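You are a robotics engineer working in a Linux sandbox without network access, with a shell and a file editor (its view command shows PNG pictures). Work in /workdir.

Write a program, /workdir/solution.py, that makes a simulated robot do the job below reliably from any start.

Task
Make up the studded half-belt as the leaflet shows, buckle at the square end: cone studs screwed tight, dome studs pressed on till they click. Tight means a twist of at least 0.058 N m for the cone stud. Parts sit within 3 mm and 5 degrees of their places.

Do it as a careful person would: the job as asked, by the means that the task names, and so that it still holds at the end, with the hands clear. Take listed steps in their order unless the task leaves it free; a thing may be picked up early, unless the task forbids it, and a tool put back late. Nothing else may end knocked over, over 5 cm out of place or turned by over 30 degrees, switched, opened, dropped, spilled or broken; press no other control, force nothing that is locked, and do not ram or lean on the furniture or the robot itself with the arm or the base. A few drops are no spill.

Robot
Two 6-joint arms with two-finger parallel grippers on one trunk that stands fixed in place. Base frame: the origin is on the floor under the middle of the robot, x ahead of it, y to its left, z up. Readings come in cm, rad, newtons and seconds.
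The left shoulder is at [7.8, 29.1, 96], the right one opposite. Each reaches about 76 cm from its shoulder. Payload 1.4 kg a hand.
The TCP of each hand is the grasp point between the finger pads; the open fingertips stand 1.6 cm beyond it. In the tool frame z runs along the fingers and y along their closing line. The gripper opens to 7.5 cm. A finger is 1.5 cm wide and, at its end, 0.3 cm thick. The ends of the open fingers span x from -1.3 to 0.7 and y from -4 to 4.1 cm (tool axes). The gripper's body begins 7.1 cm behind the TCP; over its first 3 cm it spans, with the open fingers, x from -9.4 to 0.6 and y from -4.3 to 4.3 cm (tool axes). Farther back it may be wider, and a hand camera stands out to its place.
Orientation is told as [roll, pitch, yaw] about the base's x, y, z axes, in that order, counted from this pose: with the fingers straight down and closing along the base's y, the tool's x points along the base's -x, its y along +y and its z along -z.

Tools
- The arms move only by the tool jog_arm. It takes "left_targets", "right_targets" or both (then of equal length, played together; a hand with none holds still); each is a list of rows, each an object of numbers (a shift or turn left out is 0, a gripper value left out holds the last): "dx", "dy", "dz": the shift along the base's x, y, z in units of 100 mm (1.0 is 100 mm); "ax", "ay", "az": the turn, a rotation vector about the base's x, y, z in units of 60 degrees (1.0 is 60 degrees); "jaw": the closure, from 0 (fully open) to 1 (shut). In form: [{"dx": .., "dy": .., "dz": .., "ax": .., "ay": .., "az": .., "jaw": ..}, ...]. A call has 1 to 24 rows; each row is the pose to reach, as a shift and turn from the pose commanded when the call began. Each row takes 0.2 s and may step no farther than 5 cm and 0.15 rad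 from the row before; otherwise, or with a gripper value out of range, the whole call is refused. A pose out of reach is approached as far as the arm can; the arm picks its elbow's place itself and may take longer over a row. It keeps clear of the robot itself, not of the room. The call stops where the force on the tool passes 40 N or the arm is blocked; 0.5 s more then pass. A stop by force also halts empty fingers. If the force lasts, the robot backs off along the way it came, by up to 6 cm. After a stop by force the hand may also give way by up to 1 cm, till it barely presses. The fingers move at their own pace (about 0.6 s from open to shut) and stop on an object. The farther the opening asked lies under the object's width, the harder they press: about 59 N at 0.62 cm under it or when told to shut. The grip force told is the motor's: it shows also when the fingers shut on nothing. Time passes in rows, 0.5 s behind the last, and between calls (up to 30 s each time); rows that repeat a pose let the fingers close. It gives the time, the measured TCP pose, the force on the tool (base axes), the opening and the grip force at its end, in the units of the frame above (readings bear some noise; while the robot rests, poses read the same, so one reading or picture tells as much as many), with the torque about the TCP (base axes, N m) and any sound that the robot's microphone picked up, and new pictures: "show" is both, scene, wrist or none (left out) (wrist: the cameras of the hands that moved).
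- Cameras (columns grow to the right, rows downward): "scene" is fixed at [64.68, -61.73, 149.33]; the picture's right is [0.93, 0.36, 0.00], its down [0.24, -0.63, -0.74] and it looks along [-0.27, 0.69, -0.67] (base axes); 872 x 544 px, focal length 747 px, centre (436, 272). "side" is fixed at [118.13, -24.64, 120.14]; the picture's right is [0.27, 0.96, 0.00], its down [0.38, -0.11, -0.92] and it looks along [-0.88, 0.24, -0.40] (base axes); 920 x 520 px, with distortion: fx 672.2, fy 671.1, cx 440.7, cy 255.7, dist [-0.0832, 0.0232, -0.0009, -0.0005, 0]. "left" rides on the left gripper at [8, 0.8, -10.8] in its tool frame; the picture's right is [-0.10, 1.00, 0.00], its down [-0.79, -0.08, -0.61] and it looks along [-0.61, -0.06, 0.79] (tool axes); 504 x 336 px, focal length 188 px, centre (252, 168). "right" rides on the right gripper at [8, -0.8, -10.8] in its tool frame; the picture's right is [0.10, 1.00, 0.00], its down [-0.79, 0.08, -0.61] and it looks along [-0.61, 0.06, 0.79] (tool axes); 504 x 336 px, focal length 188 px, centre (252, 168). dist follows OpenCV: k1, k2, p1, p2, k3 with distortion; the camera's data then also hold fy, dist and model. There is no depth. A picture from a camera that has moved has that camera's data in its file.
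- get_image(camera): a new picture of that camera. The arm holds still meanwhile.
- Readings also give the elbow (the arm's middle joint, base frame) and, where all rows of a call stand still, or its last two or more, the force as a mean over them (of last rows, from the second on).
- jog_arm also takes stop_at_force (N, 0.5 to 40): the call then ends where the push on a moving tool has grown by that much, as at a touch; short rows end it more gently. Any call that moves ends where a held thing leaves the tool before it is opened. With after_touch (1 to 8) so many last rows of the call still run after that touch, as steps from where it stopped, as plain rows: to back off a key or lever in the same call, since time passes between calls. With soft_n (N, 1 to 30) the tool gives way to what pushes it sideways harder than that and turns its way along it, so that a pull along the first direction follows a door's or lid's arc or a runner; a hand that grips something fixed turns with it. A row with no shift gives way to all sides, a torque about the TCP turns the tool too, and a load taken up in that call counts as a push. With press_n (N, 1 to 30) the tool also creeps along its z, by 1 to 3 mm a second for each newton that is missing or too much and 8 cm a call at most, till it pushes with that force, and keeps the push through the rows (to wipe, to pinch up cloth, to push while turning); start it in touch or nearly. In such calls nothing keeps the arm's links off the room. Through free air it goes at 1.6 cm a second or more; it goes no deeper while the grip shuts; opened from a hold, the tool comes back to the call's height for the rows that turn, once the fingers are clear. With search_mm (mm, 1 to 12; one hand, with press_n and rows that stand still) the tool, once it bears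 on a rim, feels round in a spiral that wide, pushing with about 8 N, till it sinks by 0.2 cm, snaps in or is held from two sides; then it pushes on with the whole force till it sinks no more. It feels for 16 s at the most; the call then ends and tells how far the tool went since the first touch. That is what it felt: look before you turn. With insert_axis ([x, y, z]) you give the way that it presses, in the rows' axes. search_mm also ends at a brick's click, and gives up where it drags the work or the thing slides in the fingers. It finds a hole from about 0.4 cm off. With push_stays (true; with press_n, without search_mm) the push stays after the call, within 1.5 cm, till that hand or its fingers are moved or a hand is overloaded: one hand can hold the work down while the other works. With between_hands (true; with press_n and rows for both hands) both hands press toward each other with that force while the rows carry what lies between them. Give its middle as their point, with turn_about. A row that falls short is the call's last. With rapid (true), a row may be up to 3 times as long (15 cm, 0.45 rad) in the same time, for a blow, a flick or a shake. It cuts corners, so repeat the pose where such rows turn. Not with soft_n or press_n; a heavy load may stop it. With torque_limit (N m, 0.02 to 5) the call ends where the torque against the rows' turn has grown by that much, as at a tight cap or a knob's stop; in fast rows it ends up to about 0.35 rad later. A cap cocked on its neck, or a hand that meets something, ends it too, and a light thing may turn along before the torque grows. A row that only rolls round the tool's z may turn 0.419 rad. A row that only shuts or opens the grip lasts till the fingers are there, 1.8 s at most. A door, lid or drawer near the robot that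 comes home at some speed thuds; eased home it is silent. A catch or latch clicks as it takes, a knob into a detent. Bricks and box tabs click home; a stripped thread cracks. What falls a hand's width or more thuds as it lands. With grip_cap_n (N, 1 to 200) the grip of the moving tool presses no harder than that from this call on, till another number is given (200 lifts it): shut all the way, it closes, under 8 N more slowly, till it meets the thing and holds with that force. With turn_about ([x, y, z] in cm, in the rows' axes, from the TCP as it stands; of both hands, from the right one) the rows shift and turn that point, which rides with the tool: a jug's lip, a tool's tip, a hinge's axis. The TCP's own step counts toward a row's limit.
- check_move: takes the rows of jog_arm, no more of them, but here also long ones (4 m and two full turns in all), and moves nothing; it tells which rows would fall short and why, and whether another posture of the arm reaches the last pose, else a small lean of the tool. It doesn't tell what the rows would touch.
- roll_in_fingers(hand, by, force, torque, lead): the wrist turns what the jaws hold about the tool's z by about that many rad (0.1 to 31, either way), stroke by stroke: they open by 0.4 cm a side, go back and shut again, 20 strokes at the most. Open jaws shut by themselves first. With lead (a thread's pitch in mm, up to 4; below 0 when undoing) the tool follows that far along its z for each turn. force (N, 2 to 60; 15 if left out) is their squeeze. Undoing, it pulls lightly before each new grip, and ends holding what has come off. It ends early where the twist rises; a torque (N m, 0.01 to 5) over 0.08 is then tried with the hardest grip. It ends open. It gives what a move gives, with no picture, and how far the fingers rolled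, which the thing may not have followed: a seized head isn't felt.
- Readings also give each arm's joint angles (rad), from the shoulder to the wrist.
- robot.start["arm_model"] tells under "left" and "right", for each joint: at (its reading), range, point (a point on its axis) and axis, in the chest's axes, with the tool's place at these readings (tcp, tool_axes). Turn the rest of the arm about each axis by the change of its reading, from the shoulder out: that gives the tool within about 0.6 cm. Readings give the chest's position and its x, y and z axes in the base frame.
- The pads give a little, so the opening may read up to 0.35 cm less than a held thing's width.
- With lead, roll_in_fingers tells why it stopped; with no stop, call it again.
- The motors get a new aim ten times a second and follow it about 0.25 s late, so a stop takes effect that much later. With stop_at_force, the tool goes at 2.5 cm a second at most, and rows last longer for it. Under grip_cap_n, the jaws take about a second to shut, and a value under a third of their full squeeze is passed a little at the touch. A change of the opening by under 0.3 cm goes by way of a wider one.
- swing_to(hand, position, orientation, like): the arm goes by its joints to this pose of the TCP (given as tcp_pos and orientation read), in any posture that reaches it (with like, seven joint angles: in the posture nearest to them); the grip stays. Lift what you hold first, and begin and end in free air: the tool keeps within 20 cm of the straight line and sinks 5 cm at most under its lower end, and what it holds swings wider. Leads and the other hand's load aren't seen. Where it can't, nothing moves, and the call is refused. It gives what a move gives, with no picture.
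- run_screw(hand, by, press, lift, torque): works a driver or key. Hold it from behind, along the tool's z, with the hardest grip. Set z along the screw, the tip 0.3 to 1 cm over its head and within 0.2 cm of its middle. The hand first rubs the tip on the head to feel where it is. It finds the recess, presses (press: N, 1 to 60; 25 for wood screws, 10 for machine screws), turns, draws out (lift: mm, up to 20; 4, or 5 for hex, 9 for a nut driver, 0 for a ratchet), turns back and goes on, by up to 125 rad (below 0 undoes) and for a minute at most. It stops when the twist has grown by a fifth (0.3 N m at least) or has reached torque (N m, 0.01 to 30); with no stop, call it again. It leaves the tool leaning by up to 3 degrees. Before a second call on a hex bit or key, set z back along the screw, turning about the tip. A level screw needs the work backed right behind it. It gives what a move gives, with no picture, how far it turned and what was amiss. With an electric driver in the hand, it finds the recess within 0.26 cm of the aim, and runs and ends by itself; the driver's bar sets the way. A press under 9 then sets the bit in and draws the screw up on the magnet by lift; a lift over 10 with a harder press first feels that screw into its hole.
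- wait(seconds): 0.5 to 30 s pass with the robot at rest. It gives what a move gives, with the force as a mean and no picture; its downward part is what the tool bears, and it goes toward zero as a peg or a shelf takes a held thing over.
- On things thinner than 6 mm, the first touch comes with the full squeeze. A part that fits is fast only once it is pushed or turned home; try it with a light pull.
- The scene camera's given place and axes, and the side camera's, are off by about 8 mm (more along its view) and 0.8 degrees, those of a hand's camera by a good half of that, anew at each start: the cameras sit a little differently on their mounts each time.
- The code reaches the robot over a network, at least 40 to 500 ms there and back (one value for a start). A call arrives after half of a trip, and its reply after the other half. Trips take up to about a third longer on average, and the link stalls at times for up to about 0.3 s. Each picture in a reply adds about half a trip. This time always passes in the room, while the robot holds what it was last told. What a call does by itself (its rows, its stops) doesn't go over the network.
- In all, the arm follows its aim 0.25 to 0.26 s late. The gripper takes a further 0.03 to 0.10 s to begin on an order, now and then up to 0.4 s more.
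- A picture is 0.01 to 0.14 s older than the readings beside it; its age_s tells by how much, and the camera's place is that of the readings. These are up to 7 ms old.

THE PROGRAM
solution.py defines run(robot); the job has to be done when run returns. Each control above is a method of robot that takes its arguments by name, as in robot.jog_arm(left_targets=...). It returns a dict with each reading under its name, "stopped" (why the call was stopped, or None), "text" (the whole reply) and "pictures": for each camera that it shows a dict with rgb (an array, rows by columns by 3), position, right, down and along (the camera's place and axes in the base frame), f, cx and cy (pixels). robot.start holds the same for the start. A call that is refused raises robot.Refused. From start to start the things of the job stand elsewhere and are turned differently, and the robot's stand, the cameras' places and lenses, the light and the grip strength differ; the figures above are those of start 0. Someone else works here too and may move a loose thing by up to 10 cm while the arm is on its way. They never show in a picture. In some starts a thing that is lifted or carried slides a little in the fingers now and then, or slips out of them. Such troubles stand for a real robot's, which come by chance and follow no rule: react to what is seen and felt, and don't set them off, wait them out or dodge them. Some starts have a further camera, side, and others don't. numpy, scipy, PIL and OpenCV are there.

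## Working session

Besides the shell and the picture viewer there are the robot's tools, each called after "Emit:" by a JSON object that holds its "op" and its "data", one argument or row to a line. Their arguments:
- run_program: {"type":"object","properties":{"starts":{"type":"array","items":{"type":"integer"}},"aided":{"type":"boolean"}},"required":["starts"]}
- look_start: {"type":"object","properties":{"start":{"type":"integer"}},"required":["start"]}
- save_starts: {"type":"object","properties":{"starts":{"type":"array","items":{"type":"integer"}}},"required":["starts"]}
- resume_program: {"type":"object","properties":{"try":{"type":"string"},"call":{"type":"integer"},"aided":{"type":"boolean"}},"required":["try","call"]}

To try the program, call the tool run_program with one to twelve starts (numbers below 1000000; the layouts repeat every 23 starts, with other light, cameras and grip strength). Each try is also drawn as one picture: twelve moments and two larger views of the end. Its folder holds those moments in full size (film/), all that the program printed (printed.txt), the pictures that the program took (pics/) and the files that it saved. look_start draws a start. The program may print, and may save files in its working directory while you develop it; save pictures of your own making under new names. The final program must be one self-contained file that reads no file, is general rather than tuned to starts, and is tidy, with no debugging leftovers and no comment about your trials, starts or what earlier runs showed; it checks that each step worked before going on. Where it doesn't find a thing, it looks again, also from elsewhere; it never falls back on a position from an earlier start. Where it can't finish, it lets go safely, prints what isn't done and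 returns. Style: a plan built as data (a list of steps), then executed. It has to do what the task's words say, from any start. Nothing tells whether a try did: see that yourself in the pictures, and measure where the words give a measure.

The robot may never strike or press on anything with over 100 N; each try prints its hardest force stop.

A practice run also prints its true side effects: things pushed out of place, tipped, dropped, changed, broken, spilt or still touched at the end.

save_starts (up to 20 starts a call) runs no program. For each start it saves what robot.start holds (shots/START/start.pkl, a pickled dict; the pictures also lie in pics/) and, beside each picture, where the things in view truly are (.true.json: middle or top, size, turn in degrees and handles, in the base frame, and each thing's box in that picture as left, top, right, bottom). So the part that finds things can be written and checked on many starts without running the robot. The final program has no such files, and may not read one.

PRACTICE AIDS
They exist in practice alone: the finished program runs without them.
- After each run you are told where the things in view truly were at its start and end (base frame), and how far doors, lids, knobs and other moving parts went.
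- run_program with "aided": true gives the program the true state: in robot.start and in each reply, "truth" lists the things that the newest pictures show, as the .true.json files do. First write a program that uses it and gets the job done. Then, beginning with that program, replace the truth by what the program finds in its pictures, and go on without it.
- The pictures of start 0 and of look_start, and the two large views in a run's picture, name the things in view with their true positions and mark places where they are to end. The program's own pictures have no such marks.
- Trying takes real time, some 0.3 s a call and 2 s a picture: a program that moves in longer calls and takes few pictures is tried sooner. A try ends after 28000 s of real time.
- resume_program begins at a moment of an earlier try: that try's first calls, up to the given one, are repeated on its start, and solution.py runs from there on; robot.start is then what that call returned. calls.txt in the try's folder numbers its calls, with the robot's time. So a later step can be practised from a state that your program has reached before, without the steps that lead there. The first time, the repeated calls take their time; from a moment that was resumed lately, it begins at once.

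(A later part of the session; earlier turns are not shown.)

```bash
cd /workdir/src; cat geom.py arm.py
```

```text
import contextlib
import functools
import itertools
import re
from collections import namedtuple

import cv2
import numpy as np
from scipy.spatial import ConvexHull
from scipy.spatial.transform import Rotation

# ---------------------------------------------------------------- poses

DEG = np.pi / 180
UP = np.array([0.0, 0.0, 1.0])
DOWN = np.diag([-1.0, 1.0, -1.0])


def rot(vector):
    return Rotation.from_rotvec(np.asarray(vector, float)).as_matrix()


def rotvec(R):
    return Rotation.from_matrix(R).as_rotvec()


def norm(v):
    return np.linalg.norm(v, axis=-1)


def bearing(v):
    return np.arctan2(v[1], v[0])


def tool_axes(yaw, pitch=0.0, roll=0.0):
    """Axes of a hand whose wrist leans toward its camera by pitch and whose closing line slopes by roll."""
    return Rotation.from_euler("ZXY", [yaw, roll, -pitch]).as_matrix() @ DOWN


class Pose:
    """A place and axes, with the poses that ride along when it moves."""

    def __init__(self, p=(0, 0, 0), R=np.eye(3)):
        self.p, self.R, self.riders = np.array(p, float), np.array(R, float), []

    def __matmul__(self, other):
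        return Pose(self.at(other.p), self.R @ other.R)

    def __sub__(self, other):
        return np.r_[self.p - other.p, rotvec(self.R @ other.R.T)]

    def inverse(self):
        return Pose(-self.p @ self.R, self.R.T)

    def at(self, local):
        return np.asarray(local, float) @ self.R.T + self.p

    def local(self, point):
        return (np.asarray(point, float) - self.p) @ self.R

    def shifted(self, shift=0.0):
        return Pose(self.p + shift, self.R)

    def turned(self, vector, about):
        return Pose(about + rot(vector) @ (self.p - about), rot(vector) @ self.R)

    def moved(self, change, about):
        return self.turned(change[3:], about).shifted(change[:3])

    @property
    def yaw(self):
        return bearing(self.R[:, 0])

    @property
    def tilt(self):
        return np.arccos(np.clip(self.R[2, 2], -1, 1))

    def family(self):
        return [self] + [member for rider in self.riders for member in rider.family()]

    def move_to(self, pose):
        change = pose @ self.inverse()
        change.R = rot(rotvec(change.R))
        for member in self.family():
            member.p, member.R = change.at(member.p), change.R @ member.R


# ---------------------------------------------------------------- arm geometry

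UPPER_ARM, FOREARM, FOREARM_BEND = 26.4, np.hypot(24.5, 6.0), np.arctan2(6.0, 24.5)
SHOULDER_OFFSET, WRIST_LINK, WRIST_TO_TCP = 2.0, 7.4, np.array([4.4, 0.0, 16.63])
TRUNK_EDGE = np.array([16.0, 84.5])  # x and z
JOINT_RANGE = np.array([[-2.56, 2.99], [-1.51, 2.03], [0.42, 3.03], [-1.51, 1.51], [0.06, 3.08], [-2.03, 2.03]])


def arm_root(side):
    return np.array([6.0, 30.0 * side, 96.0])


def inverse_kinematics(side, pose, reserve=0.0, flex=(0, 0, 0)):
    """Joint angles for a tool pose in the base frame, or for one short of it that leaves a reserve of reach; the reach to spare.

    flex is a shift by which the joints give way; near full stretch, it uses up some of the reach.
    """
    wrist = pose.p - pose.R @ WRIST_TO_TCP - arm_root(side)
    azimuth = bearing(wrist)
    lean, sway, twist = Rotation.from_matrix(rot(-azimuth * UP) @ pose.R @ DOWN).as_euler("YXZ") * [-1, 1, 1]
    out = norm(wrist[:2]) - SHOULDER_OFFSET - WRIST_LINK * np.sin(lean)
    high = wrist[2] + WRIST_LINK * np.cos(lean)
    lost = abs(rot(azimuth * UP) @ [out, 0, high] @ flex) / np.hypot(out, high)
    spare = UPPER_ARM + FOREARM - np.hypot(out, high) - lost
    kept = max(spare, reserve) + lost
    span = UPPER_ARM + FOREARM - (kept + np.sqrt(kept ** 2 - lost ** 2)) / 2
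    out = np.sign(out) * np.sqrt(max(span ** 2 - high ** 2, 0))
    bend = np.arccos(np.clip((span ** 2 - UPPER_ARM ** 2 - FOREARM ** 2) / (2 * UPPER_ARM * FOREARM), -1, 1))
    shoulder = np.arctan2(out, high) - np.arctan2(FOREARM * np.sin(bend), UPPER_ARM + FOREARM * np.cos(bend))
    elbow = bend + FOREARM_BEND
    q = [-azimuth * side, shoulder, elbow, np.pi - lean - shoulder - elbow, np.pi / 2 + sway * side, twist * side]
    return np.array(q), spare


def forward_kinematics(side, q):
    """Tool pose in the base frame, and a point on each joint's axis with its direction."""
    plane = rot(-q[0] * side * UP)
    slope = q[1] + q[2] - FOREARM_BEND
    link = plane @ rot([0, q[1] + q[2] + q[3] - np.pi, 0])
    flange = link @ rot([(q[4] - np.pi / 2) * side, 0, 0])
    points = np.cumsum([arm_root(side), plane[:, 0] * SHOULDER_OFFSET,
                        plane @ [np.sin(q[1]), 0, np.cos(q[1])] * UPPER_ARM,
                        plane @ [np.sin(slope), 0, np.cos(slope)] * FOREARM,
                        -link[:, 2] * WRIST_LINK, np.zeros(3)], 0)
    axes = np.array([-side * UP, plane[:, 1], plane[:, 1], plane[:, 1], link[:, 0] * side, flange[:, 2] * side])
    R = flange @ rot(q[5] * side * UP) @ DOWN
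    return Pose(points[5] + R @ WRIST_TO_TCP, R), points, axes


def jacobian(pose, points, axes):
    """How the tool shifts and turns with each joint."""
    return np.hstack([np.cross(axes, pose.p - points), axes]).T


def trunk_gap(side, q):
    """How much room the forearm and the hand have to the front edge of the plate that the arms stand on."""
    pose, points, _ = forward_kinematics(side, q)
    marks = np.vstack([np.linspace(*points[2:4], 5), points[4], pose.at([(8.5, 0, -11), (-9.4, 5, -8), (-9.4, -5, -8)])])
    return (norm(np.maximum(marks[:, ::2] - TRUNK_EDGE, 0)) - np.repeat([8.5, 2.6], [6, 3])).min()
from survey import *

# ---------------------------------------------------------------- an arm

FULL_OPENING, FINGERTIP = 7.5, 1.65
LINK_MASSES = np.array([1.5, 1.0, 0.47, 0.4, 0.6])
JOINT_STRIDES = np.array([0.14, 0.07, 0.11, 0.12, 0.25, 0.3])  # rad per row; in faster rows the tool dips
JOINT_STIFFNESS = np.repeat([40000.0, 5000.0], 3)  # N cm / rad
# What is learned about an arm: joint offsets, sag per N m and flex, the root's pose, and a remainder near the last look
ERROR_SPREADS = np.repeat([0.015, 0.05, 0.0015, 0.01, 0.25, 1.8, 0.015, 0.12, 0.005], 3)
JOINT_ERRORS, FLEX, ROOT_ERROR, REMAINDER = slice(15), slice(12, 15), slice(15, 21), slice(21, 27)


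class Trouble(Exception):
    """A step did not work, and maybe track of a thing was lost."""

    def __init__(self, what, lost=None):
        super().__init__(what)
        self.lost = lost


def hand_things(pose, opening, mount):
    fingers = [Thing(kind, pose @ Pose([0, side * opening / 2, 0])) for kind, side in (("first finger", -1), ("second finger", 1))]
    return [Thing("hand", pose), Thing("camera", pose @ mount)] + fingers


def unlearned_errors(side):
    """The covariance of an arm's errors before any look. In a middle posture, the flex makes up for the joints' offsets."""
    root = np.diag(ERROR_SPREADS)
    root[FLEX] -= jacobian(*forward_kinematics(side, [0, 0, 2.1, 1.0, np.pi / 2, 0]))[:3] @ root[:6]
    return root @ root.T


def parking_posture(side, eye):
    """The posture, swung outward no farther than needed, in which an arm hides next to nothing of the bench from an eye."""
    rays = np.array(list(itertools.product(range(28, 73, 4), range(-26, 23, 4), [75]))) - eye
    postures = [np.array([-swing, 0, 1.8, 1.35, np.pi / 2, 0]) for swing in (0.45, 1.0, 1.6, 2.4)]
    limbs = [trace(forward_kinematics(side, q)[1][1:5], 3, closed=False)[0] for q in postures]
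    limbs = [np.vstack([points, points[-1] - 8 * UP, points[-1] - 16 * UP]) - eye for points in limbs]
    hidden = [np.mean(norm(np.cross(rays[:, None], points)).min(1) < 7 * norm(rays)) for points in limbs]
    return postures[np.argmin(hidden + 0.02 * np.arange(4))]


class Arm:
    """One arm. Its poses are true poses in the work frame; its readings' errors are learned from pictures."""

    def __init__(self, robot, name):
        self.robot, self.name, self.side = robot, name, 1 if name == "left" else -1
        self.base, self.held, self.lead, self.last_seen = Pose(), None, np.zeros(6), np.zeros(6)
        self.errors, self.errors_cov, self.clicked = np.zeros_like(ERROR_SPREADS), unlearned_errors(self.side), False
        self.mount = self.read_pose(robot.start).inverse() @ camera_pose(robot.start["pictures"][name])
        self.tool, self.camera, *self.fingers = hand_things(Pose(), FULL_OPENING, self.mount)
        self.tool.riders = [self.camera] + self.fingers
        self.take(robot.start)
        self.command = self.joints
        self.home = parking_posture(self.side, robot.start["pictures"]["scene"]["position"])
        self.reserve, self.awkward = 0.36, []  # cm of reach left unused; postures in which there was trouble

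    def read_pose(self, reply):
        return Pose(reply[self.name + "_tcp_pos"], Rotation.from_euler("xyz", reply[self.name + "_orientation"]).as_matrix() @ DOWN)

    def take(self, reply):
        self.reply, self.opening = reply, reply[self.name + "_grip_width"]
        self.push, self.twist = reply[self.name + "_wrist_force"][2], reply[self.name + "_torque"][2]
        self.joints = inverse_kinematics(self.side, self.read_pose(reply))[0]
        self.tool.move_to(self.model(self.joints)[0])
        for finger, side in zip(self.fingers, (-1, 1)):
            finger.move_to(self.tool @ Pose([0, side * self.opening / 2, 0]))

    def error_terms(self, q):
        """How each joint's error depends on the learned values, the true base, and the local remainder's weight."""
        pose, points, axes = forward_kinematics(self.side, q)
        centres = np.vstack([(points[1:4] + points[2:5]) / 2, points[5] + np.outer([3.5, 8.0], pose.R[:, 2])])
        moments = np.cross(centres - points[:, None], -0.0981 * UP) * LINK_MASSES[:, None]
        load = np.triu(np.einsum("jlk,jk->jl", moments, axes), -1).sum(1)
        J = jacobian(pose, points, axes) * np.repeat([[1], [100]], 3, 0)
        flex = np.linalg.solve(J @ J.T + np.eye(6), J)[:3].T
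        base = self.base.moved(self.errors[ROOT_ERROR], self.root)
        return np.hstack([np.eye(6), np.diag(load), flex]), base, np.exp(-norm(q - self.last_seen))

    def model(self, q):
        """The true tool pose at some joint readings, and its derivative by the learned values."""
        terms, base, nearness = self.error_terms(q)
        pose, points, axes = forward_kinematics(self.side, q + terms @ self.errors[JOINT_ERRORS])
        pose, points, axes = base @ pose, base.at(points), axes @ base.R.T
        by_base = np.eye(6)
        by_base[:3, 3:] = np.cross(np.eye(3), pose.p - points[0]).T
        slopes = np.hstack([jacobian(pose, points, axes) @ terms, by_base, nearness * np.eye(6)])
        return pose.moved(nearness * self.errors[REMAINDER], pose.p), slopes

    def solve(self, pose, rounds=4):
        """The joint readings that bring the tool to a true pose, and how many cm inside its reach that is."""
        aim = pose
        for left in range(rounds, -1, -1):
            q, spare = inverse_kinematics(self.side, self.base.inverse() @ aim, self.reserve, self.errors[FLEX])
            if left:
                beyond = max(0, self.reserve - spare) * self.base.R @ rot(-self.side * q[0] * UP)[:, 0]
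                aim = aim.moved(pose - self.model(q)[0].shifted(beyond), aim.p)
        room = np.minimum(q - JOINT_RANGE[:, 0], JOINT_RANGE[:, 1] - q).min()
        return q, min(spare - self.reserve, 10 * room - 0.4)

    def doubt(self):
        """Moves the remainder to the present posture; gives the covariance of the tool's pose there."""
        fade = np.ones_like(self.errors)
        fade[REMAINDER] = self.error_terms(self.joints)[2]
        self.errors, self.last_seen = self.errors * fade, self.joints
        fade[REMAINDER] *= 0.9
        self.errors_cov = self.errors_cov * np.outer(fade, fade) + np.diag((1 - fade ** 2) * ERROR_SPREADS ** 2)
        J = self.model(self.joints)[1]
        return J @ self.errors_cov @ J.T + spread(0.12, 0.4)

    def learn(self, cov):
        """Takes in that the tool has been seen at its present pose, with this covariance."""
        before = self.errors
        for _ in range(3):
            pose, J = self.model(self.joints)
            gain = self.errors_cov @ J.T @ np.linalg.inv(J @ self.errors_cov @ J.T + 3 * cov + spread(0.02, 0.08))
            self.errors = before + gain @ (self.tool - pose + J @ (self.errors - before))
        self.errors_cov = self.errors_cov - gain @ J @ self.errors_cov
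        self.errors[REMAINDER] += self.tool - self.model(self.joints)[0]

    def jog(self, path, opening=None, **options):
        """Commands the joints along a path; tells whether a torque limit stopped it."""
        steps, pace = [self.command], 2.3 if options.get("rapid") else 1
        for q in np.clip(path, *JOINT_RANGE.T):
            marks = [forward_kinematics(self.side, mark)[0] for mark in np.linspace(steps[-1], q, 5)]
            strides = norm(np.reshape([b - a for a, b in zip(marks, marks[1:])], (4, 2, 3)))
            rows = max((4 * strides / [3.8, 0.125]).max() / pace, (np.abs(q - steps[-1]) / JOINT_STRIDES).max())
            steps += list(np.linspace(steps[-1], q, int(rows) + 2)[1:])
        show = options.pop("show", "none")
        for first in range(0, len(steps) - 1, 24):
            part = np.array(steps[first:first + 25])
            start, *poses = (forward_kinematics(self.side, q)[0] for q in part)
            rows = [dict(zip(("dx", "dy", "dz", "ax", "ay", "az"),
                             np.r_[(pose.p - start.p) / 10, rotvec(pose.R @ start.R.T) / (60 * DEG)].tolist())) for pose in poses]
            if opening is not None:
                rows[0]["jaw"] = float(np.clip(1 - opening / FULL_OPENING, 0, 1))
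            reply = self.robot.jog_arm(**{self.name + "_targets": rows}, **options,
                                       show=show if first + 25 >= len(steps) else "none")
            self.take(reply)
            short = "out of reach" in reply["text"]
            self.command = self.joints if reply["stopped"] or short else part[-1]
            self.clicked |= bool(re.search("heard:.*(snap|click)", reply["text"]))
            if self.held and (self.opening < 0.15 or "left the tool" in reply["text"]):
                raise Trouble(f"the {self.held.kind} slipped out of the fingers", self.release())
            if short:
                raise Trouble(f"the {self.name} arm fell short of a pose")
            if reply["stopped"] and "torque" not in reply["stopped"]:
                if (spare := self.solve(self.tool)[1]) < 0.9:  # near full stretch, the joints' friction reads as a great force
                    self.reserve += max(spare, 0) + 0.25
                    self.jog([self.solve(self.tool)[0]])
                raise Trouble(reply["stopped"])
            if reply["stopped"]:
                return True
        return False

    def hold(self, thing, carry):
        self.held, self.carry = thing, carry
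        self.tool.riders.append(thing)

    def release(self):
        thing, self.held = self.held, None
        self.tool.riders.remove(thing)
        return thing

    def placing(self, pose):
        """The tool pose that gives the held part a pose."""
        return pose @ self.held.inverse() @ self.tool

    def lowest(self, pose, parts=()):
        """How high the lowest point of some parts, or of the whole hand and its load, would be at a tool pose."""
        return min((pose @ self.tool.inverse()).at(thing.corners)[:, 2].min() for thing in parts or self.tool.family())

    def along(self, poses, opening=None, **options):
        """Moves through poses that are meant relative to where the tool now is."""
        lag = self.command - self.solve(self.tool)[0]
        return self.jog([self.solve(pose)[0] + lag for pose in poses], opening, **options)

    def slide(self, shift, step=1.0, opening=None, **options):
        count = int(norm(shift) / step) + 1
        return self.along([self.tool.shifted(shift * (i + 1) / count) for i in range(count)], opening, **options)

    def set_jaws(self, opening, force=200, **options):
        return self.jog([self.command], opening, grip_cap_n=force, **options)

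    def pressing(self, poses, force, **options):
        """Moves through poses while the fingertips press straight down with about a force, which they must already do."""
        path = [self.solve(pose)[0] for pose in [self.tool] + poses]
        path = [q + force * self.give(q) for q in path]
        return self.jog(path[1:] + (self.command - path[0]), **options)

    def give(self, q):
        """How far the command must lead each joint for the fingertips to press straight down with 1 N."""
        pose, points, axes = forward_kinematics(self.side, q)
        return np.cross(pose.at(FINGERTIP * UP) - points, axes)[:, 2] / JOINT_STIFFNESS

    def press(self, force):
        """Changes the downward push by about so many newtons."""
        self.jog([self.command + share * force * self.give(self.joints) for share in (0.5, 1)])

    def sweep(self, poses, lag, opening, force=0.0, **options):
        """Sets the jaws and moves through poses, pressing down with a force. lag keeps the command's lead for the next such move."""
        now = self.command - self.solve(self.tool)[0]
        shares = np.sqrt(np.linspace(0, 1, len(poses) + 1)[1:])
        path = [self.solve(pose)[0] + now + share * (lag - now) for pose, share in zip(poses, shares)]
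        self.jog([self.command] + [q + force * self.give(q) for q in path], opening, **options)
        if norm(self.tool.p - poses[-1].p) > 1.2:
            raise Trouble("something holds the hand off its way")
        if force:
            lag += 0.4 * (force - self.push) * self.give(self.joints)
        end = poses[-1].shifted((self.tool.p - poses[-1].p) * UP * bool(force))
        lag += 0.6 * (self.solve(end)[0] - self.joints)

    def approach(self, goal, before=(), opening=None, **options):
        """Comes down to a pose slowly and always in the same way, so that friction and backlash repeat themselves."""
        path = [self.solve(goal.shifted(height * UP))[0] + self.lead - [aside, 0, 0, 0, 0, 0]
                for height, aside in zip(np.linspace(1, 0, 6), (0.009, 0.005, 0.002, 0, 0, 0))]
        self.jog([*before, *path], opening, **options)
        change = self.command - self.joints - self.lead
        self.lead = self.lead + change * (0.6 if norm(self.tool.p - goal.p) < 0.15 else 1)

    def settle(self, goal, within):
        """Repeats the approach till the readings have the fingertips at a pose."""
        for attempt in range(4):
            self.approach(goal)
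            if norm((goal.at(FINGERTIP * UP) - self.tool.at(FINGERTIP * UP)) / within) < 1 + 0.2 * attempt:
                break

    def lower(self, goal, press=0.55):
        """Goes on down to a pose in short steps; gives up where the command is press cm ahead of the tool."""
        aim = height = self.tool.p[2] - goal.p[2]
        while height > 0.08 and height - aim < press:
            aims = aim - np.clip(height, 0.15, 0.3) * np.array([0.5, 1])
            self.jog([self.solve(goal.shifted(a * UP))[0] + self.lead for a in aims])
            aim, height = aims[-1], self.tool.p[2] - goal.p[2]
        return height - aim

    def ease_off(self):
        """Rises till the hand hardly presses any more."""
        for _ in range(4):
            if self.push > 2.5:
                self.slide(self.push / 20 * UP)

    def travel(self, goal, opening=None, clear=4.8, **options):
        """Goes to a pose, keeping the hand and its load so high above the bench on the way."""
        ends = [self.solve(pose)[0] for pose in (self.tool, goal)]
        marks = np.linspace(*ends, int(np.abs(ends[1] - ends[0]).max() / 0.12) + 2)
        poses = [self.model(q)[0] for q in marks]
        lifts = [max(0, clear - self.lowest(pose), 5 - 2 * self.leaflet_gap(pose, q)) for pose, q in zip(poses, marks)]
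        lifts[-1] = max(lifts[-1], 1.5)
        path = [self.solve(pose.shifted(lift * UP))[0] for pose, lift in zip(poses, lifts)]
        self.command, self.lead = self.command - self.lead, np.zeros(6)
        self.approach(goal, path[:1] + path, opening, **options)

    def park(self):
        """Draws the arm back to its own side, out of the other's way and the scene camera's."""
        start, home = (forward_kinematics(self.side, q)[0] for q in (self.command, self.home))
        if norm(start.p - home.p) > 3:
            lifted = start.shifted(np.clip(home.p[2] - 12 - start.p[2], 0, 6) * UP)
            self.jog([inverse_kinematics(self.side, lifted, 1.5)[0], self.home])

    def leaflet_gap(self, pose, q):
        """How much room the motor that sticks out from the wrist has to the leaflets."""
        read, points, axes = forward_kinematics(self.side, q)
        return LEAFLET.local(pose.at(read.local(points[4] + 7 * self.side * axes[4])))[2] - 4

    def strain(self, pose):
        """What it costs to work at a pose; endless where the arm cannot."""
        q, spare = self.solve(pose, 2)
        if spare < 0.04 or (spare := min(spare, trunk_gap(self.side, q))) < 0.04:
            return np.inf
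        shunned = sum(3 * np.exp(-(norm(q - other) / 0.4) ** 2) for other in self.awkward)
        cramped = 2 * max(0, 2.15 - spare) ** 2 + 0.15 * max(0, 3 - self.leaflet_gap(pose, q)) ** 2
        return cramped + 0.2 * q[5] ** 2 + 0.2 * (q[4] - np.pi / 2) ** 2 + shunned

    @property
    def root(self):
        return self.base.at(arm_root(self.side))

    def heading(self, point):
        return bearing(point - self.root)
```

```bash
cd /workdir/src; cat cell.py grasp.py
```

```text
from arm import *

# ---------------------------------------------------------------- the bench and what is on it


class Bench:
    """Keeps track of the arms and of all things by the cameras."""

    def __init__(self, robot):
        self.robot, self.arms = robot, [Arm(robot, "left"), Arm(robot, "right")]
        self.mat, self.strap = Thing("mat"), Thing("backing strap")
        self.things, self.scene = [self.mat, self.strap], None
        self.strap.cov = flat(0.3, 1, self.strap)

    def in_sight(self):
        return self.things + [thing for arm in self.arms for thing in [arm.tool] + arm.fingers]

    def standing(self):
        return [thing for thing in self.things if all(thing is not arm.held for arm in self.arms)]

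    def picture(self, camera):
        return self.robot.get_image(camera=camera)["pictures"][camera]

    def bare(self, points):
        """Whether the scene camera shows nothing but the bench's top at some points."""
        seen = sample(self.scene.colour, self.scene.project(points))[:, :2]
        return np.mean(norm(seen - BENCH[:2]) < 0.25) > 0.9 and (np.clip(points, *WORK_AREA) == points).all()

    def make_way(self, working=None):
        for arm in self.arms:
            if arm is not working:
                arm.park()

    def survey(self, astray=()):
        """Looks over the bench with the scene camera; forgets what is no longer where it was and finds what is missing."""
        self.make_way()
        picture = self.picture("scene")
        pose = self.scene or find_mat(picture)
        if pose is None:
            raise Trouble("the mat is not to be seen")
        if self.scene is None:
            base = pose @ camera_pose(picture).inverse()
            for arm in self.arms:
                arm.base = Pose(base.inverse().p, rot(-base.yaw * UP)).inverse()
                arm.take(arm.reply)
        self.scene = view = View(picture, pose, self.things)
        for thing in [thing for thing in self.things if thing not in self.strap.riders]:
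            if follow(view, thing, thing in (self.mat, self.strap)) < 0.45:
                self.forget(thing)
                if thing in self.things:
                    raise Trouble(f"the {thing.kind} is not to be seen")
        find_kit(view, KIT, astray)
        self.things = view.things

    def forget(self, thing):
        if thing in self.things[2:]:
            self.things.remove(thing)
            self.set_riders([rider for rider in self.strap.riders if rider is not thing])

    def set_riders(self, riders):
        """Notes which parts are on the backing strap."""
        self.strap.riders, faced = riders, any(rider.kind == "face strap" for rider in riders)
        for rider in riders:
            rider.covered = faced and rider.p[2] < BACKING_TOP + 0.3

    def calibrate(self, arm):
        """Learns where the arm's camera sits and how far off its readings are, from a few looks at the mat."""
        shots, heading, distance = [], arm.heading(self.mat.p), norm(arm.root[:2])
        short = max(10, distance - 39)
        for height, swing, pitch, roll, opening in ((19, 0, -5, 0, 7.5), (15, 35, -12, 10, 4.5), (15, -35, 0, -10, 2.5)):
            axes = tool_axes(heading + swing * DEG, (pitch + 1.2 * short) * DEG, roll * DEG)
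            arm.travel(Pose(rot(heading * UP) @ [-short, 0, height], axes), opening, 13, show="wrist")
            shots.append(arm.reply)
        hands = [hand_things(Pose(), reply[arm.name + "_grip_width"], arm.mount) for reply in shots]
        views = [View(reply["pictures"][arm.name], arm.mount, hand[2:]) for reply, hand in zip(shots, hands)]
        fingers, arm.mount.riders = [finger for view in views for finger in view.things], views
        mount = Unknown(arm.mount, spread((0.3, 0.3, 0.5), 0.45, arm.mount.R))
        align(views, fingers, mount)
        refine(views, fingers, [mount])
        arm.mount.riders = []
        arm.camera.move_to(arm.tool @ arm.mount)
        for reply in shots:
            arm.take(reply)
            self.look(arm)

    def measure_load(self, arm, view):
        """Measures how the held part sits. It has slid in the fingers only if that fits the picture clearly better."""
        thing, small = arm.held, arm.held.kind in ROUND
        slid = spread((0.2, 0.04, 0.2), (1.5, 2, 1.5), arm.tool.R)
        refine([view], [thing], [Unknown(thing, spread(0.015, 0.3) if small else slid / 2)], FINE_STAGES[2 * small:])
        for wide in (1, 16):
            if (least := max(0.55, thing.match + (0.15 if small else 0.05))) < (0.95 if wide == 1 else 0.78):
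                track(view, thing, wide * slid, least)

    def look(self, arm):
        """Measures the hand, its load and the things around in a picture of the hand's camera."""
        picture = arm.reply.get("pictures", {}).get(arm.name) or self.picture(arm.name)
        view, standing = View(picture, arm.camera, self.in_sight()), self.standing()
        view.hidden[int(view.centre[1] + 0.27 * view.f):] = 1
        arm.camera.riders = [view]
        hand = Unknown(arm.tool, 2 * arm.doubt())
        loose = [Unknown(thing, thing.cov) for thing in standing if thing.cov.any()]
        unsure = [u for u in loose if np.trace(u.cov[:3, :3]) > 0.25 ** 2]
        sure = [thing for thing in standing if all(thing not in u.pose.family() for u in unsure)]
        if arm.held:
            self.measure_load(arm, view)
        locate([view], sure, hand, 10 if np.trace(hand.cov) > 1 else 3)
        for unknown in unsure:
            align([view], unknown.pose.family(), unknown)
        hand.narrow(2.5)  # what the picture tells only weakly, the readings tell better
        refine([view], standing, [hand] + loose)
        arm.camera.riders = []
        located = matching(standing) > 0.45
        for unknown in loose:
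            if located and matching(unknown.pose.family()) > 0.4 and unknown.pose not in self.strap.riders:
                unknown.pose.cov = unknown.cov + flat(0.02, 0.1, unknown.pose)
            else:
                unknown.step(-unknown.x)
        if not located:
            arm.take(arm.reply)
            raise Trouble("the hand's camera does not show what it should")
        arm.learn(hand.cov)
        return view

    def expect(self, arm, thing, shift=0.0, turn=0.0):
        """Looks for a thing that may have slid by about so many cm and turned by so many degrees."""
        thing = self.strap if thing in self.strap.riders else thing
        thing.cov = thing.cov + flat(shift, turn, thing)
        view = self.look(arm)
        match, in_view = matching(thing.family()), sum(member.shown for member in thing.family()) > 8 * len(thing.family())
        if in_view and match < 0.65 and thing is self.strap and track(view, thing, flat(1.2, 3, thing), max(0.6, match + 0.1)):
            say('    strap refound', match, thing.match, thing.p)
            match = thing.match
        if in_view and match < 0.42:
            raise Trouble(f"the {thing.kind} is not where it should be", thing)
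        return view

    def hooked(self, arm):
        """Pulls the held part up by degrees; tells whether the backing strap comes along."""
        lying, start = self.strap.shifted(), arm.held.p
        arm.slide(1.1 * UP, 0.3)
        try:
            for _ in range(8):
                arm.slide(0.4 * UP, 0.3, show="wrist")
                self.strap.cov = spread((0.15, 0.15, 0.3), (2, 1.5, 0.5))
                self.look(arm)
                upward = np.cross(start - arm.camera.p, np.cross(UP, start - arm.camera.p))
                parted = (arm.held.p - self.strap.at(lying.local(start))) @ upward / upward[2]
                risen = arm.held.p[2] - start[2]
                say('    hooked', risen, parted, matching(self.strap.family()))
                if risen > 0.8 or (risen > 0.3 and parted < 0.35 * risen):
                    break
            return parted < 0.5 * risen
        finally:
            self.strap.move_to(lying)
            self.strap.cov = flat(0.2, 1, self.strap)

    def hover(self, point, distance, swing=0):
        """Has the hand that can do so most easily point at a place from a distance; gives its arm."""
        options = []
        for arm, pitch, share, back in itertools.product(self.arms, range(-20, 51, 10), (1, 0.4), (0, 5, 10, 15)):
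            axes = tool_axes(arm.heading(point) + share * swing * DEG, pitch * DEG)
            pose = Pose(point - distance * axes[:, 2] - back * rot(arm.heading(point) * UP)[:, 0], axes)
            pose = pose.shifted(max(0, 5 - arm.lowest(pose)) * UP)
            options.append((arm.strain(pose) + (pitch / 20) ** 2 + back - 5 * share, arm, pose))
        cost, arm, pose = min(options, key=lambda option: option[0])
        if cost == np.inf:
            raise Trouble("no hand gets near enough to look")
        self.make_way(arm)
        arm.travel(pose, FULL_OPENING, show="wrist")
        return arm

    def choose(self, kind, seat):
        """The unused part of a kind that is nearest to a seat. If none is known, the hands' cameras search the bench."""
        spots, goal = list(itertools.product((0, -18, 16), (-12, 8), [0])), self.strap.at(seat.p)
        while True:
            for thing in sorted(self.things, key=lambda thing: norm(thing.p - goal)):
                if thing.kind == kind and (thing not in self.strap.riders or norm(thing.p - goal) < 1.5):
                    return thing
            if not spots:
                raise Trouble(f"no {kind} is to be found")
            with contextlib.suppress(Trouble):
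                view = self.look(self.hover(np.array(spots.pop(0)), 13))
                known = len(view.things)
                find_kit(view, [kind], [kind])
                self.things += view.things[known:]

    def examine(self, thing, seat):
        """Measures from two sides how a part lies, which may be in its seat."""
        self.set_riders([rider for rider in self.strap.riders if rider is not thing])
        thing.cov, fits = flat(0.3, 2, thing), []
        views = [self.expect(self.hover(thing.p, 6, swing), self.strap, 0.15, 1) for swing in (-25, 25)]
        cov = spread(0.3, 0) if thing.kind in ROUND else spread(0.4, (6, 6, 3))
        for guess, doubt in [(thing.shifted(), cov)] + [(self.strap @ seat, cov / 25)] * int(norm(thing.p - self.strap.at(seat.p)) < 2):
            thing.move_to(guess)
            fits.append((locate(views, [thing], Unknown(thing, doubt), 3, 0.85), thing.shifted()))
        match, pose = max(fits, key=lambda fit: fit[0])
        thing.move_to(pose)
        say('    examined', [round(fit[0], 2) for fit in fits], thing.p, thing.tilt / DEG, truth(self, thing))
        if match < 0.42 and max(tinted(view, thing) for view in views) < 0.75:
            raise Trouble(f"the {thing.kind} is not where it should be", thing)
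        level = support(thing, self.things)
        if thing.tilt < 3 * DEG and abs(thing.p[2] - level) < 0.2:
            thing.move_to(Pose([*thing.p[:2], level], rot(thing.yaw * UP)))
            thing.cov = flat(0.1, 1, thing)

    def sits(self, thing, seat, high=0.0):
        """Whether a part is in its seat, or straight over it by no more than a height."""
        off = misfit(thing, self.strap @ seat)
        if thing.kind not in WIRES and norm(off).max() > OUTER_HOLES.get(thing.kind, 0):
            off = misfit(thing, self.strap @ seat.turned(np.pi * UP, seat.p))
        off[:, 2] -= np.clip(off[:, 2], 0, high)
        return norm(off).max() < 0.3 and thing.tilt < 4 * DEG

    def fix(self, thing, seat):
        """Notes that a part now rides on the backing strap."""
        thing.move_to(self.strap @ seat)
        thing.cov = flat(0.03, 0.3, thing)
        self.set_riders([rider for rider in self.strap.riders if rider is not thing] + [thing])

    def check_seat(self, arm, thing, seat):
        """Makes sure that a part lies where it belongs on the backing strap."""
        self.fix(thing, seat)
        view = self.expect(arm, self.strap, 0.2, 1)
        track(view, thing, spread((0.04, 0.04, 0.25), 0 if thing.kind in ROUND else (2, 2, 0.5)), thing.match + 0.05)
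        say('    seat', thing.kind, thing.match, thing.p - self.strap.at(seat.p), thing.tilt / DEG, 'strap', self.strap.p, self.strap.yaw / DEG, truth(self, thing))
        if thing.match < 0.45 or not self.sits(thing, seat):
            self.examine(thing, seat)
        if not self.sits(thing, seat):
            raise Trouble(f"the {thing.kind} does not sit in its place")
        self.fix(thing, seat)
from cell import *

# ---------------------------------------------------------------- choosing a hand and a grip

# Of each part: its width, the height of its sides, how far down them the fingertips may reach, and where along it
PINCH = {"buckle tab": (3.62, 0.6, (0.8, 0.53), (-1.2, -2.8, 0.6, 2.4)), "ring tab": (3.62, 0.6, (0.8, 0.53), (-0.7, -2.4, 1.0, 2.7)),
         "filler strip": (3.68, 0.6, (0.8, 0.53), (0.0, -0.8, -2.4, 2.4, -4.1)), "face strap": (4.0, 0.35, (0.65, 0.3), (0.0, -1.5, 3.0)),
         "rosette washer": (2.55, 0.29, (0.55, 0.25), (0.0,)), "cone stud": (1.37, 0.75, (0.6,), (0.0,)),
         "dome stud": (1.53, 0.63, (0.48,), (0.0,))}
PAD_OUTLINE = trace([(0.7, 0, -1.3), (0.66, 0, FINGERTIP), (-0.49, 0, FINGERTIP), (-2.8, 0, -1.3)], 0.02)[0]
Carry = namedtuple("Carry", "cost arm grip start end")


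class Grip(Pose):
    """The tool's pose in the frame of a part that lies between its fingertips, depth cm from their leading corner."""

    def __init__(self, point, width, depth, pitch, roll=0, yaw=0, cost=0.0):
        pad = PAD_OUTLINE @ tool_axes(0, pitch * DEG).T
        tip = pad[pad[:, 2] < pad[:, 2].min() + depth]
        pinch = np.array([(tip[:, 0].min() + tip[:, 0].max()) / 2, 0, tip[:, 2].max()]) @ tool_axes(0, pitch * DEG)
        axes = tool_axes(yaw * DEG, pitch * DEG, roll * DEG)
        super().__init__(point - axes @ pinch, axes)
        self.point, self.width, self.opening = np.array(point, float), width, width + 1.2
        self.cost = cost + ((pitch - 10) / 25) ** 2 + max(0, pitch - 46) / 2


class Scoop(Grip):
    """The farthest reaching way to take the filler: the hand lies on its side, one finger under the part's edge."""

    def __init__(self, pitch, roll, yaw, along):
        self.inward = rot(yaw * DEG * UP)[:, 1] * np.sign(roll)
        self.span, self.slope = np.ptp(SHAPES["filler strip"].solids[0].corners @ self.inward), (90 - abs(roll)) * DEG
        middle = 1.1 * (np.sin(self.slope) * self.inward + np.cos(self.slope) * UP)
        point = middle - self.span / 2 * self.inward + along * np.cross(UP, self.inward)
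        super().__init__(point, 0.6, 1.2, pitch, roll, yaw, 20 * self.slope ** 2 + 0.2 * self.span)
        self.opening = 2.2

    def raised(self, angle):
        """The part's pose when its near edge is raised by an angle."""
        return Pose().turned(angle * np.cross(UP, self.inward), self.span / 2 * self.inward)


@functools.cache
def grips(kind, scoops=False):
    """The ways to hold a part, the best first."""
    width, height, depths, places = PINCH[kind]
    slants = [(0, depth, 8 * (depths[0] - depth)) for depth in depths]
    if kind not in ROUND:
        slants += [(roll, max(depths[0], 0.33 + width / 2 * abs(roll) * DEG), 1 + (roll / 8) ** 2)
                   for roll in (-18, -14, -11, -6, 6, 11, 14, 18)]
    ways = itertools.product(slants, range(-30, 51, 4), (0, 180) if kind in WIRES else (0,), places)
    found = [Grip([along, 0, height], width, depth, pitch, roll, yaw, cost + abs(along - places[0]))
             for (roll, depth, cost), pitch, yaw, along in ways]
    if scoops and kind == "filler strip":
        found += [Scoop(*way) for way in itertools.product(range(-20, 41, 10), (-60, -54, 54, 60), (0, 90), (-0.4, 0, 0.4))]
    return sorted(found, key=lambda grip: grip.cost)


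class Site:
    """A place where a part is taken or left."""

    def __init__(self, bench, thing, pose):
        count = 24 if thing.kind in ROUND else 1 if thing.kind in WIRES else 2
        self.poses = [pose @ Pose(R=rot(2 * np.pi * i / count * UP)) for i in range(count)]
        self.near = [other for other in bench.things if other is not thing and other.distance(pose.p) < 20]
        self.skin, self.known = np.vstack([other.at(other.shape.skin()) for other in self.near + [bench.mat]]), {}

    def gap(self, parts):
        corners = np.vstack([part.corners for part in parts])
        skin = self.skin[((self.skin > corners.min(0) - 1.2) & (self.skin < corners.max(0) + 1.2)).all(1)]
        return min([part.distance(skin).min() for part in parts if len(skin)] + [corners[:, 2].min()]
                   + [thing.distance(corners).min() for thing in self.near])

    def crowding(self, arm, pose, grip):
        """What it costs that the hand comes close to the bench or to things."""
        hand, camera, *fingers = hand_things(pose, grip.width, arm.mount) + hand_things(pose, grip.opening, arm.mount)[2:]
        if (body := self.gap([hand, camera])) < 0.3 or self.gap(fingers) < 0.01:
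            return np.inf
        beside = self.gap([Thing(finger.kind, finger.shifted(0.4 * UP)) for finger in fingers])
        return 8 * max(0, 1 - body / 1.2) ** 2 + 8 * max(0, 1 - beside / 0.45) ** 2

    def stance(self, arm, grip):
        """The cost and the one among the part's alike poses at which an arm best holds it here with a grip."""
        if (arm, grip) not in self.known:
            lift = (REST_TOP - self.poses[0].p[2]) * UP * isinstance(grip, Scoop)
            tools, best = [pose.shifted(lift) @ grip for pose in self.poses], (np.inf, None)
            for cost, i in sorted((arm.strain(tool), i) for i, tool in enumerate(tools)):
                if cost < best[0] and (cost := cost + self.crowding(arm, tools[i], grip)) < best[0]:
                    best = (cost, self.poses[i])
            self.known[arm, grip] = best
        return self.known[arm, grip]


def plan_carry(bench, source, target, ways, limit=np.inf):
    """The easiest way to take a part from one site to another, if there is one that costs under a limit."""
    best = None
    for grip, arm in itertools.product(ways, bench.arms):
        if grip.cost < limit and (cost := grip.cost + source.stance(arm, grip)[0]) < limit:
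            if (cost := cost + target.stance(arm, grip)[0]) < limit:
                limit, best = cost, Carry(cost, arm, grip, source.stance(arm, grip)[1], target.stance(arm, grip)[1])
    return best


def free_spots(bench, thing, near, yaws):
    """Poses at which a part would lie on the bare bench with room around it, the nearest to a point first."""
    low, high = (pick(thing.local(thing.corners), 0) for pick in (np.min, np.max))
    outline = np.stack(np.meshgrid(*(np.linspace(low[i] - 1.0, high[i] + 1.0, int(high[i] - low[i]) + 4) for i in (0, 1)), [0.2]), -1).reshape(-1, 3)
    grid = np.array(list(itertools.product(range(-30, 31, 2), range(-26, 21, 2), [0])))
    grid = grid[bench.arms[0].base.local(grid)[:, 0] > 30]
    for point, yaw in itertools.product(grid[np.argsort(norm(grid - near))], yaws):
        spot = Pose(point, rot(yaw * UP))
        if bench.bare(spot.at(outline)) and all(other.distance(spot.at(outline)).min() > 0.2
                                                for other in bench.things if other is not thing):
            yield spot


def plan_relay(bench, thing, source, target, limit):
    """A way to take a part to a free spot from which it is easily taken on, if both cost under a limit."""
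    best, between = None, np.mean([arm.root for arm in bench.arms], 0) * 0.2
    for spot in itertools.islice(free_spots(bench, thing, between, np.arange(8) * np.pi / 4), 0, 60, 3):
        site = Site(bench, thing, spot)
        first = plan_carry(bench, source, site, grips(thing.kind, True), limit)
        onward = first and plan_carry(bench, target, site, grips(thing.kind), limit - first.cost)
        if onward:
            limit, best = first.cost + onward.cost, first
    return best


def plan_strokes(bench, thing, centre):
    """The arm, the grip and the first and last bearing for the longest easy clockwise stroke about an upright stud."""
    site, worth, best = Site(bench, thing, Pose(centre)), -np.inf, None
    for arm, pitch in itertools.product(bench.arms, range(14, 51, 4)):
        yaws = arm.heading(centre) + np.arange(80, -81, -5) * DEG
        grip = Grip([0, 0, 0.7], PINCH[thing.kind][0], 0.55, pitch)
        tools = [Pose(centre, rot(yaw * UP)) @ grip for yaw in yaws]
        easy = [arm.strain(tool) < 4 and site.crowding(arm, tool, grip) < 2 for tool in tools]
        for fine, run in itertools.groupby(zip(easy, yaws), lambda pair: pair[0]):
            run = [yaw for _, yaw in run]
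            if fine and len(run) > 4 and len(run) - 2 * grip.cost > worth:
                worth, best = len(run) - 2 * grip.cost, (arm, grip, run[0], run[-1])
    return best
```

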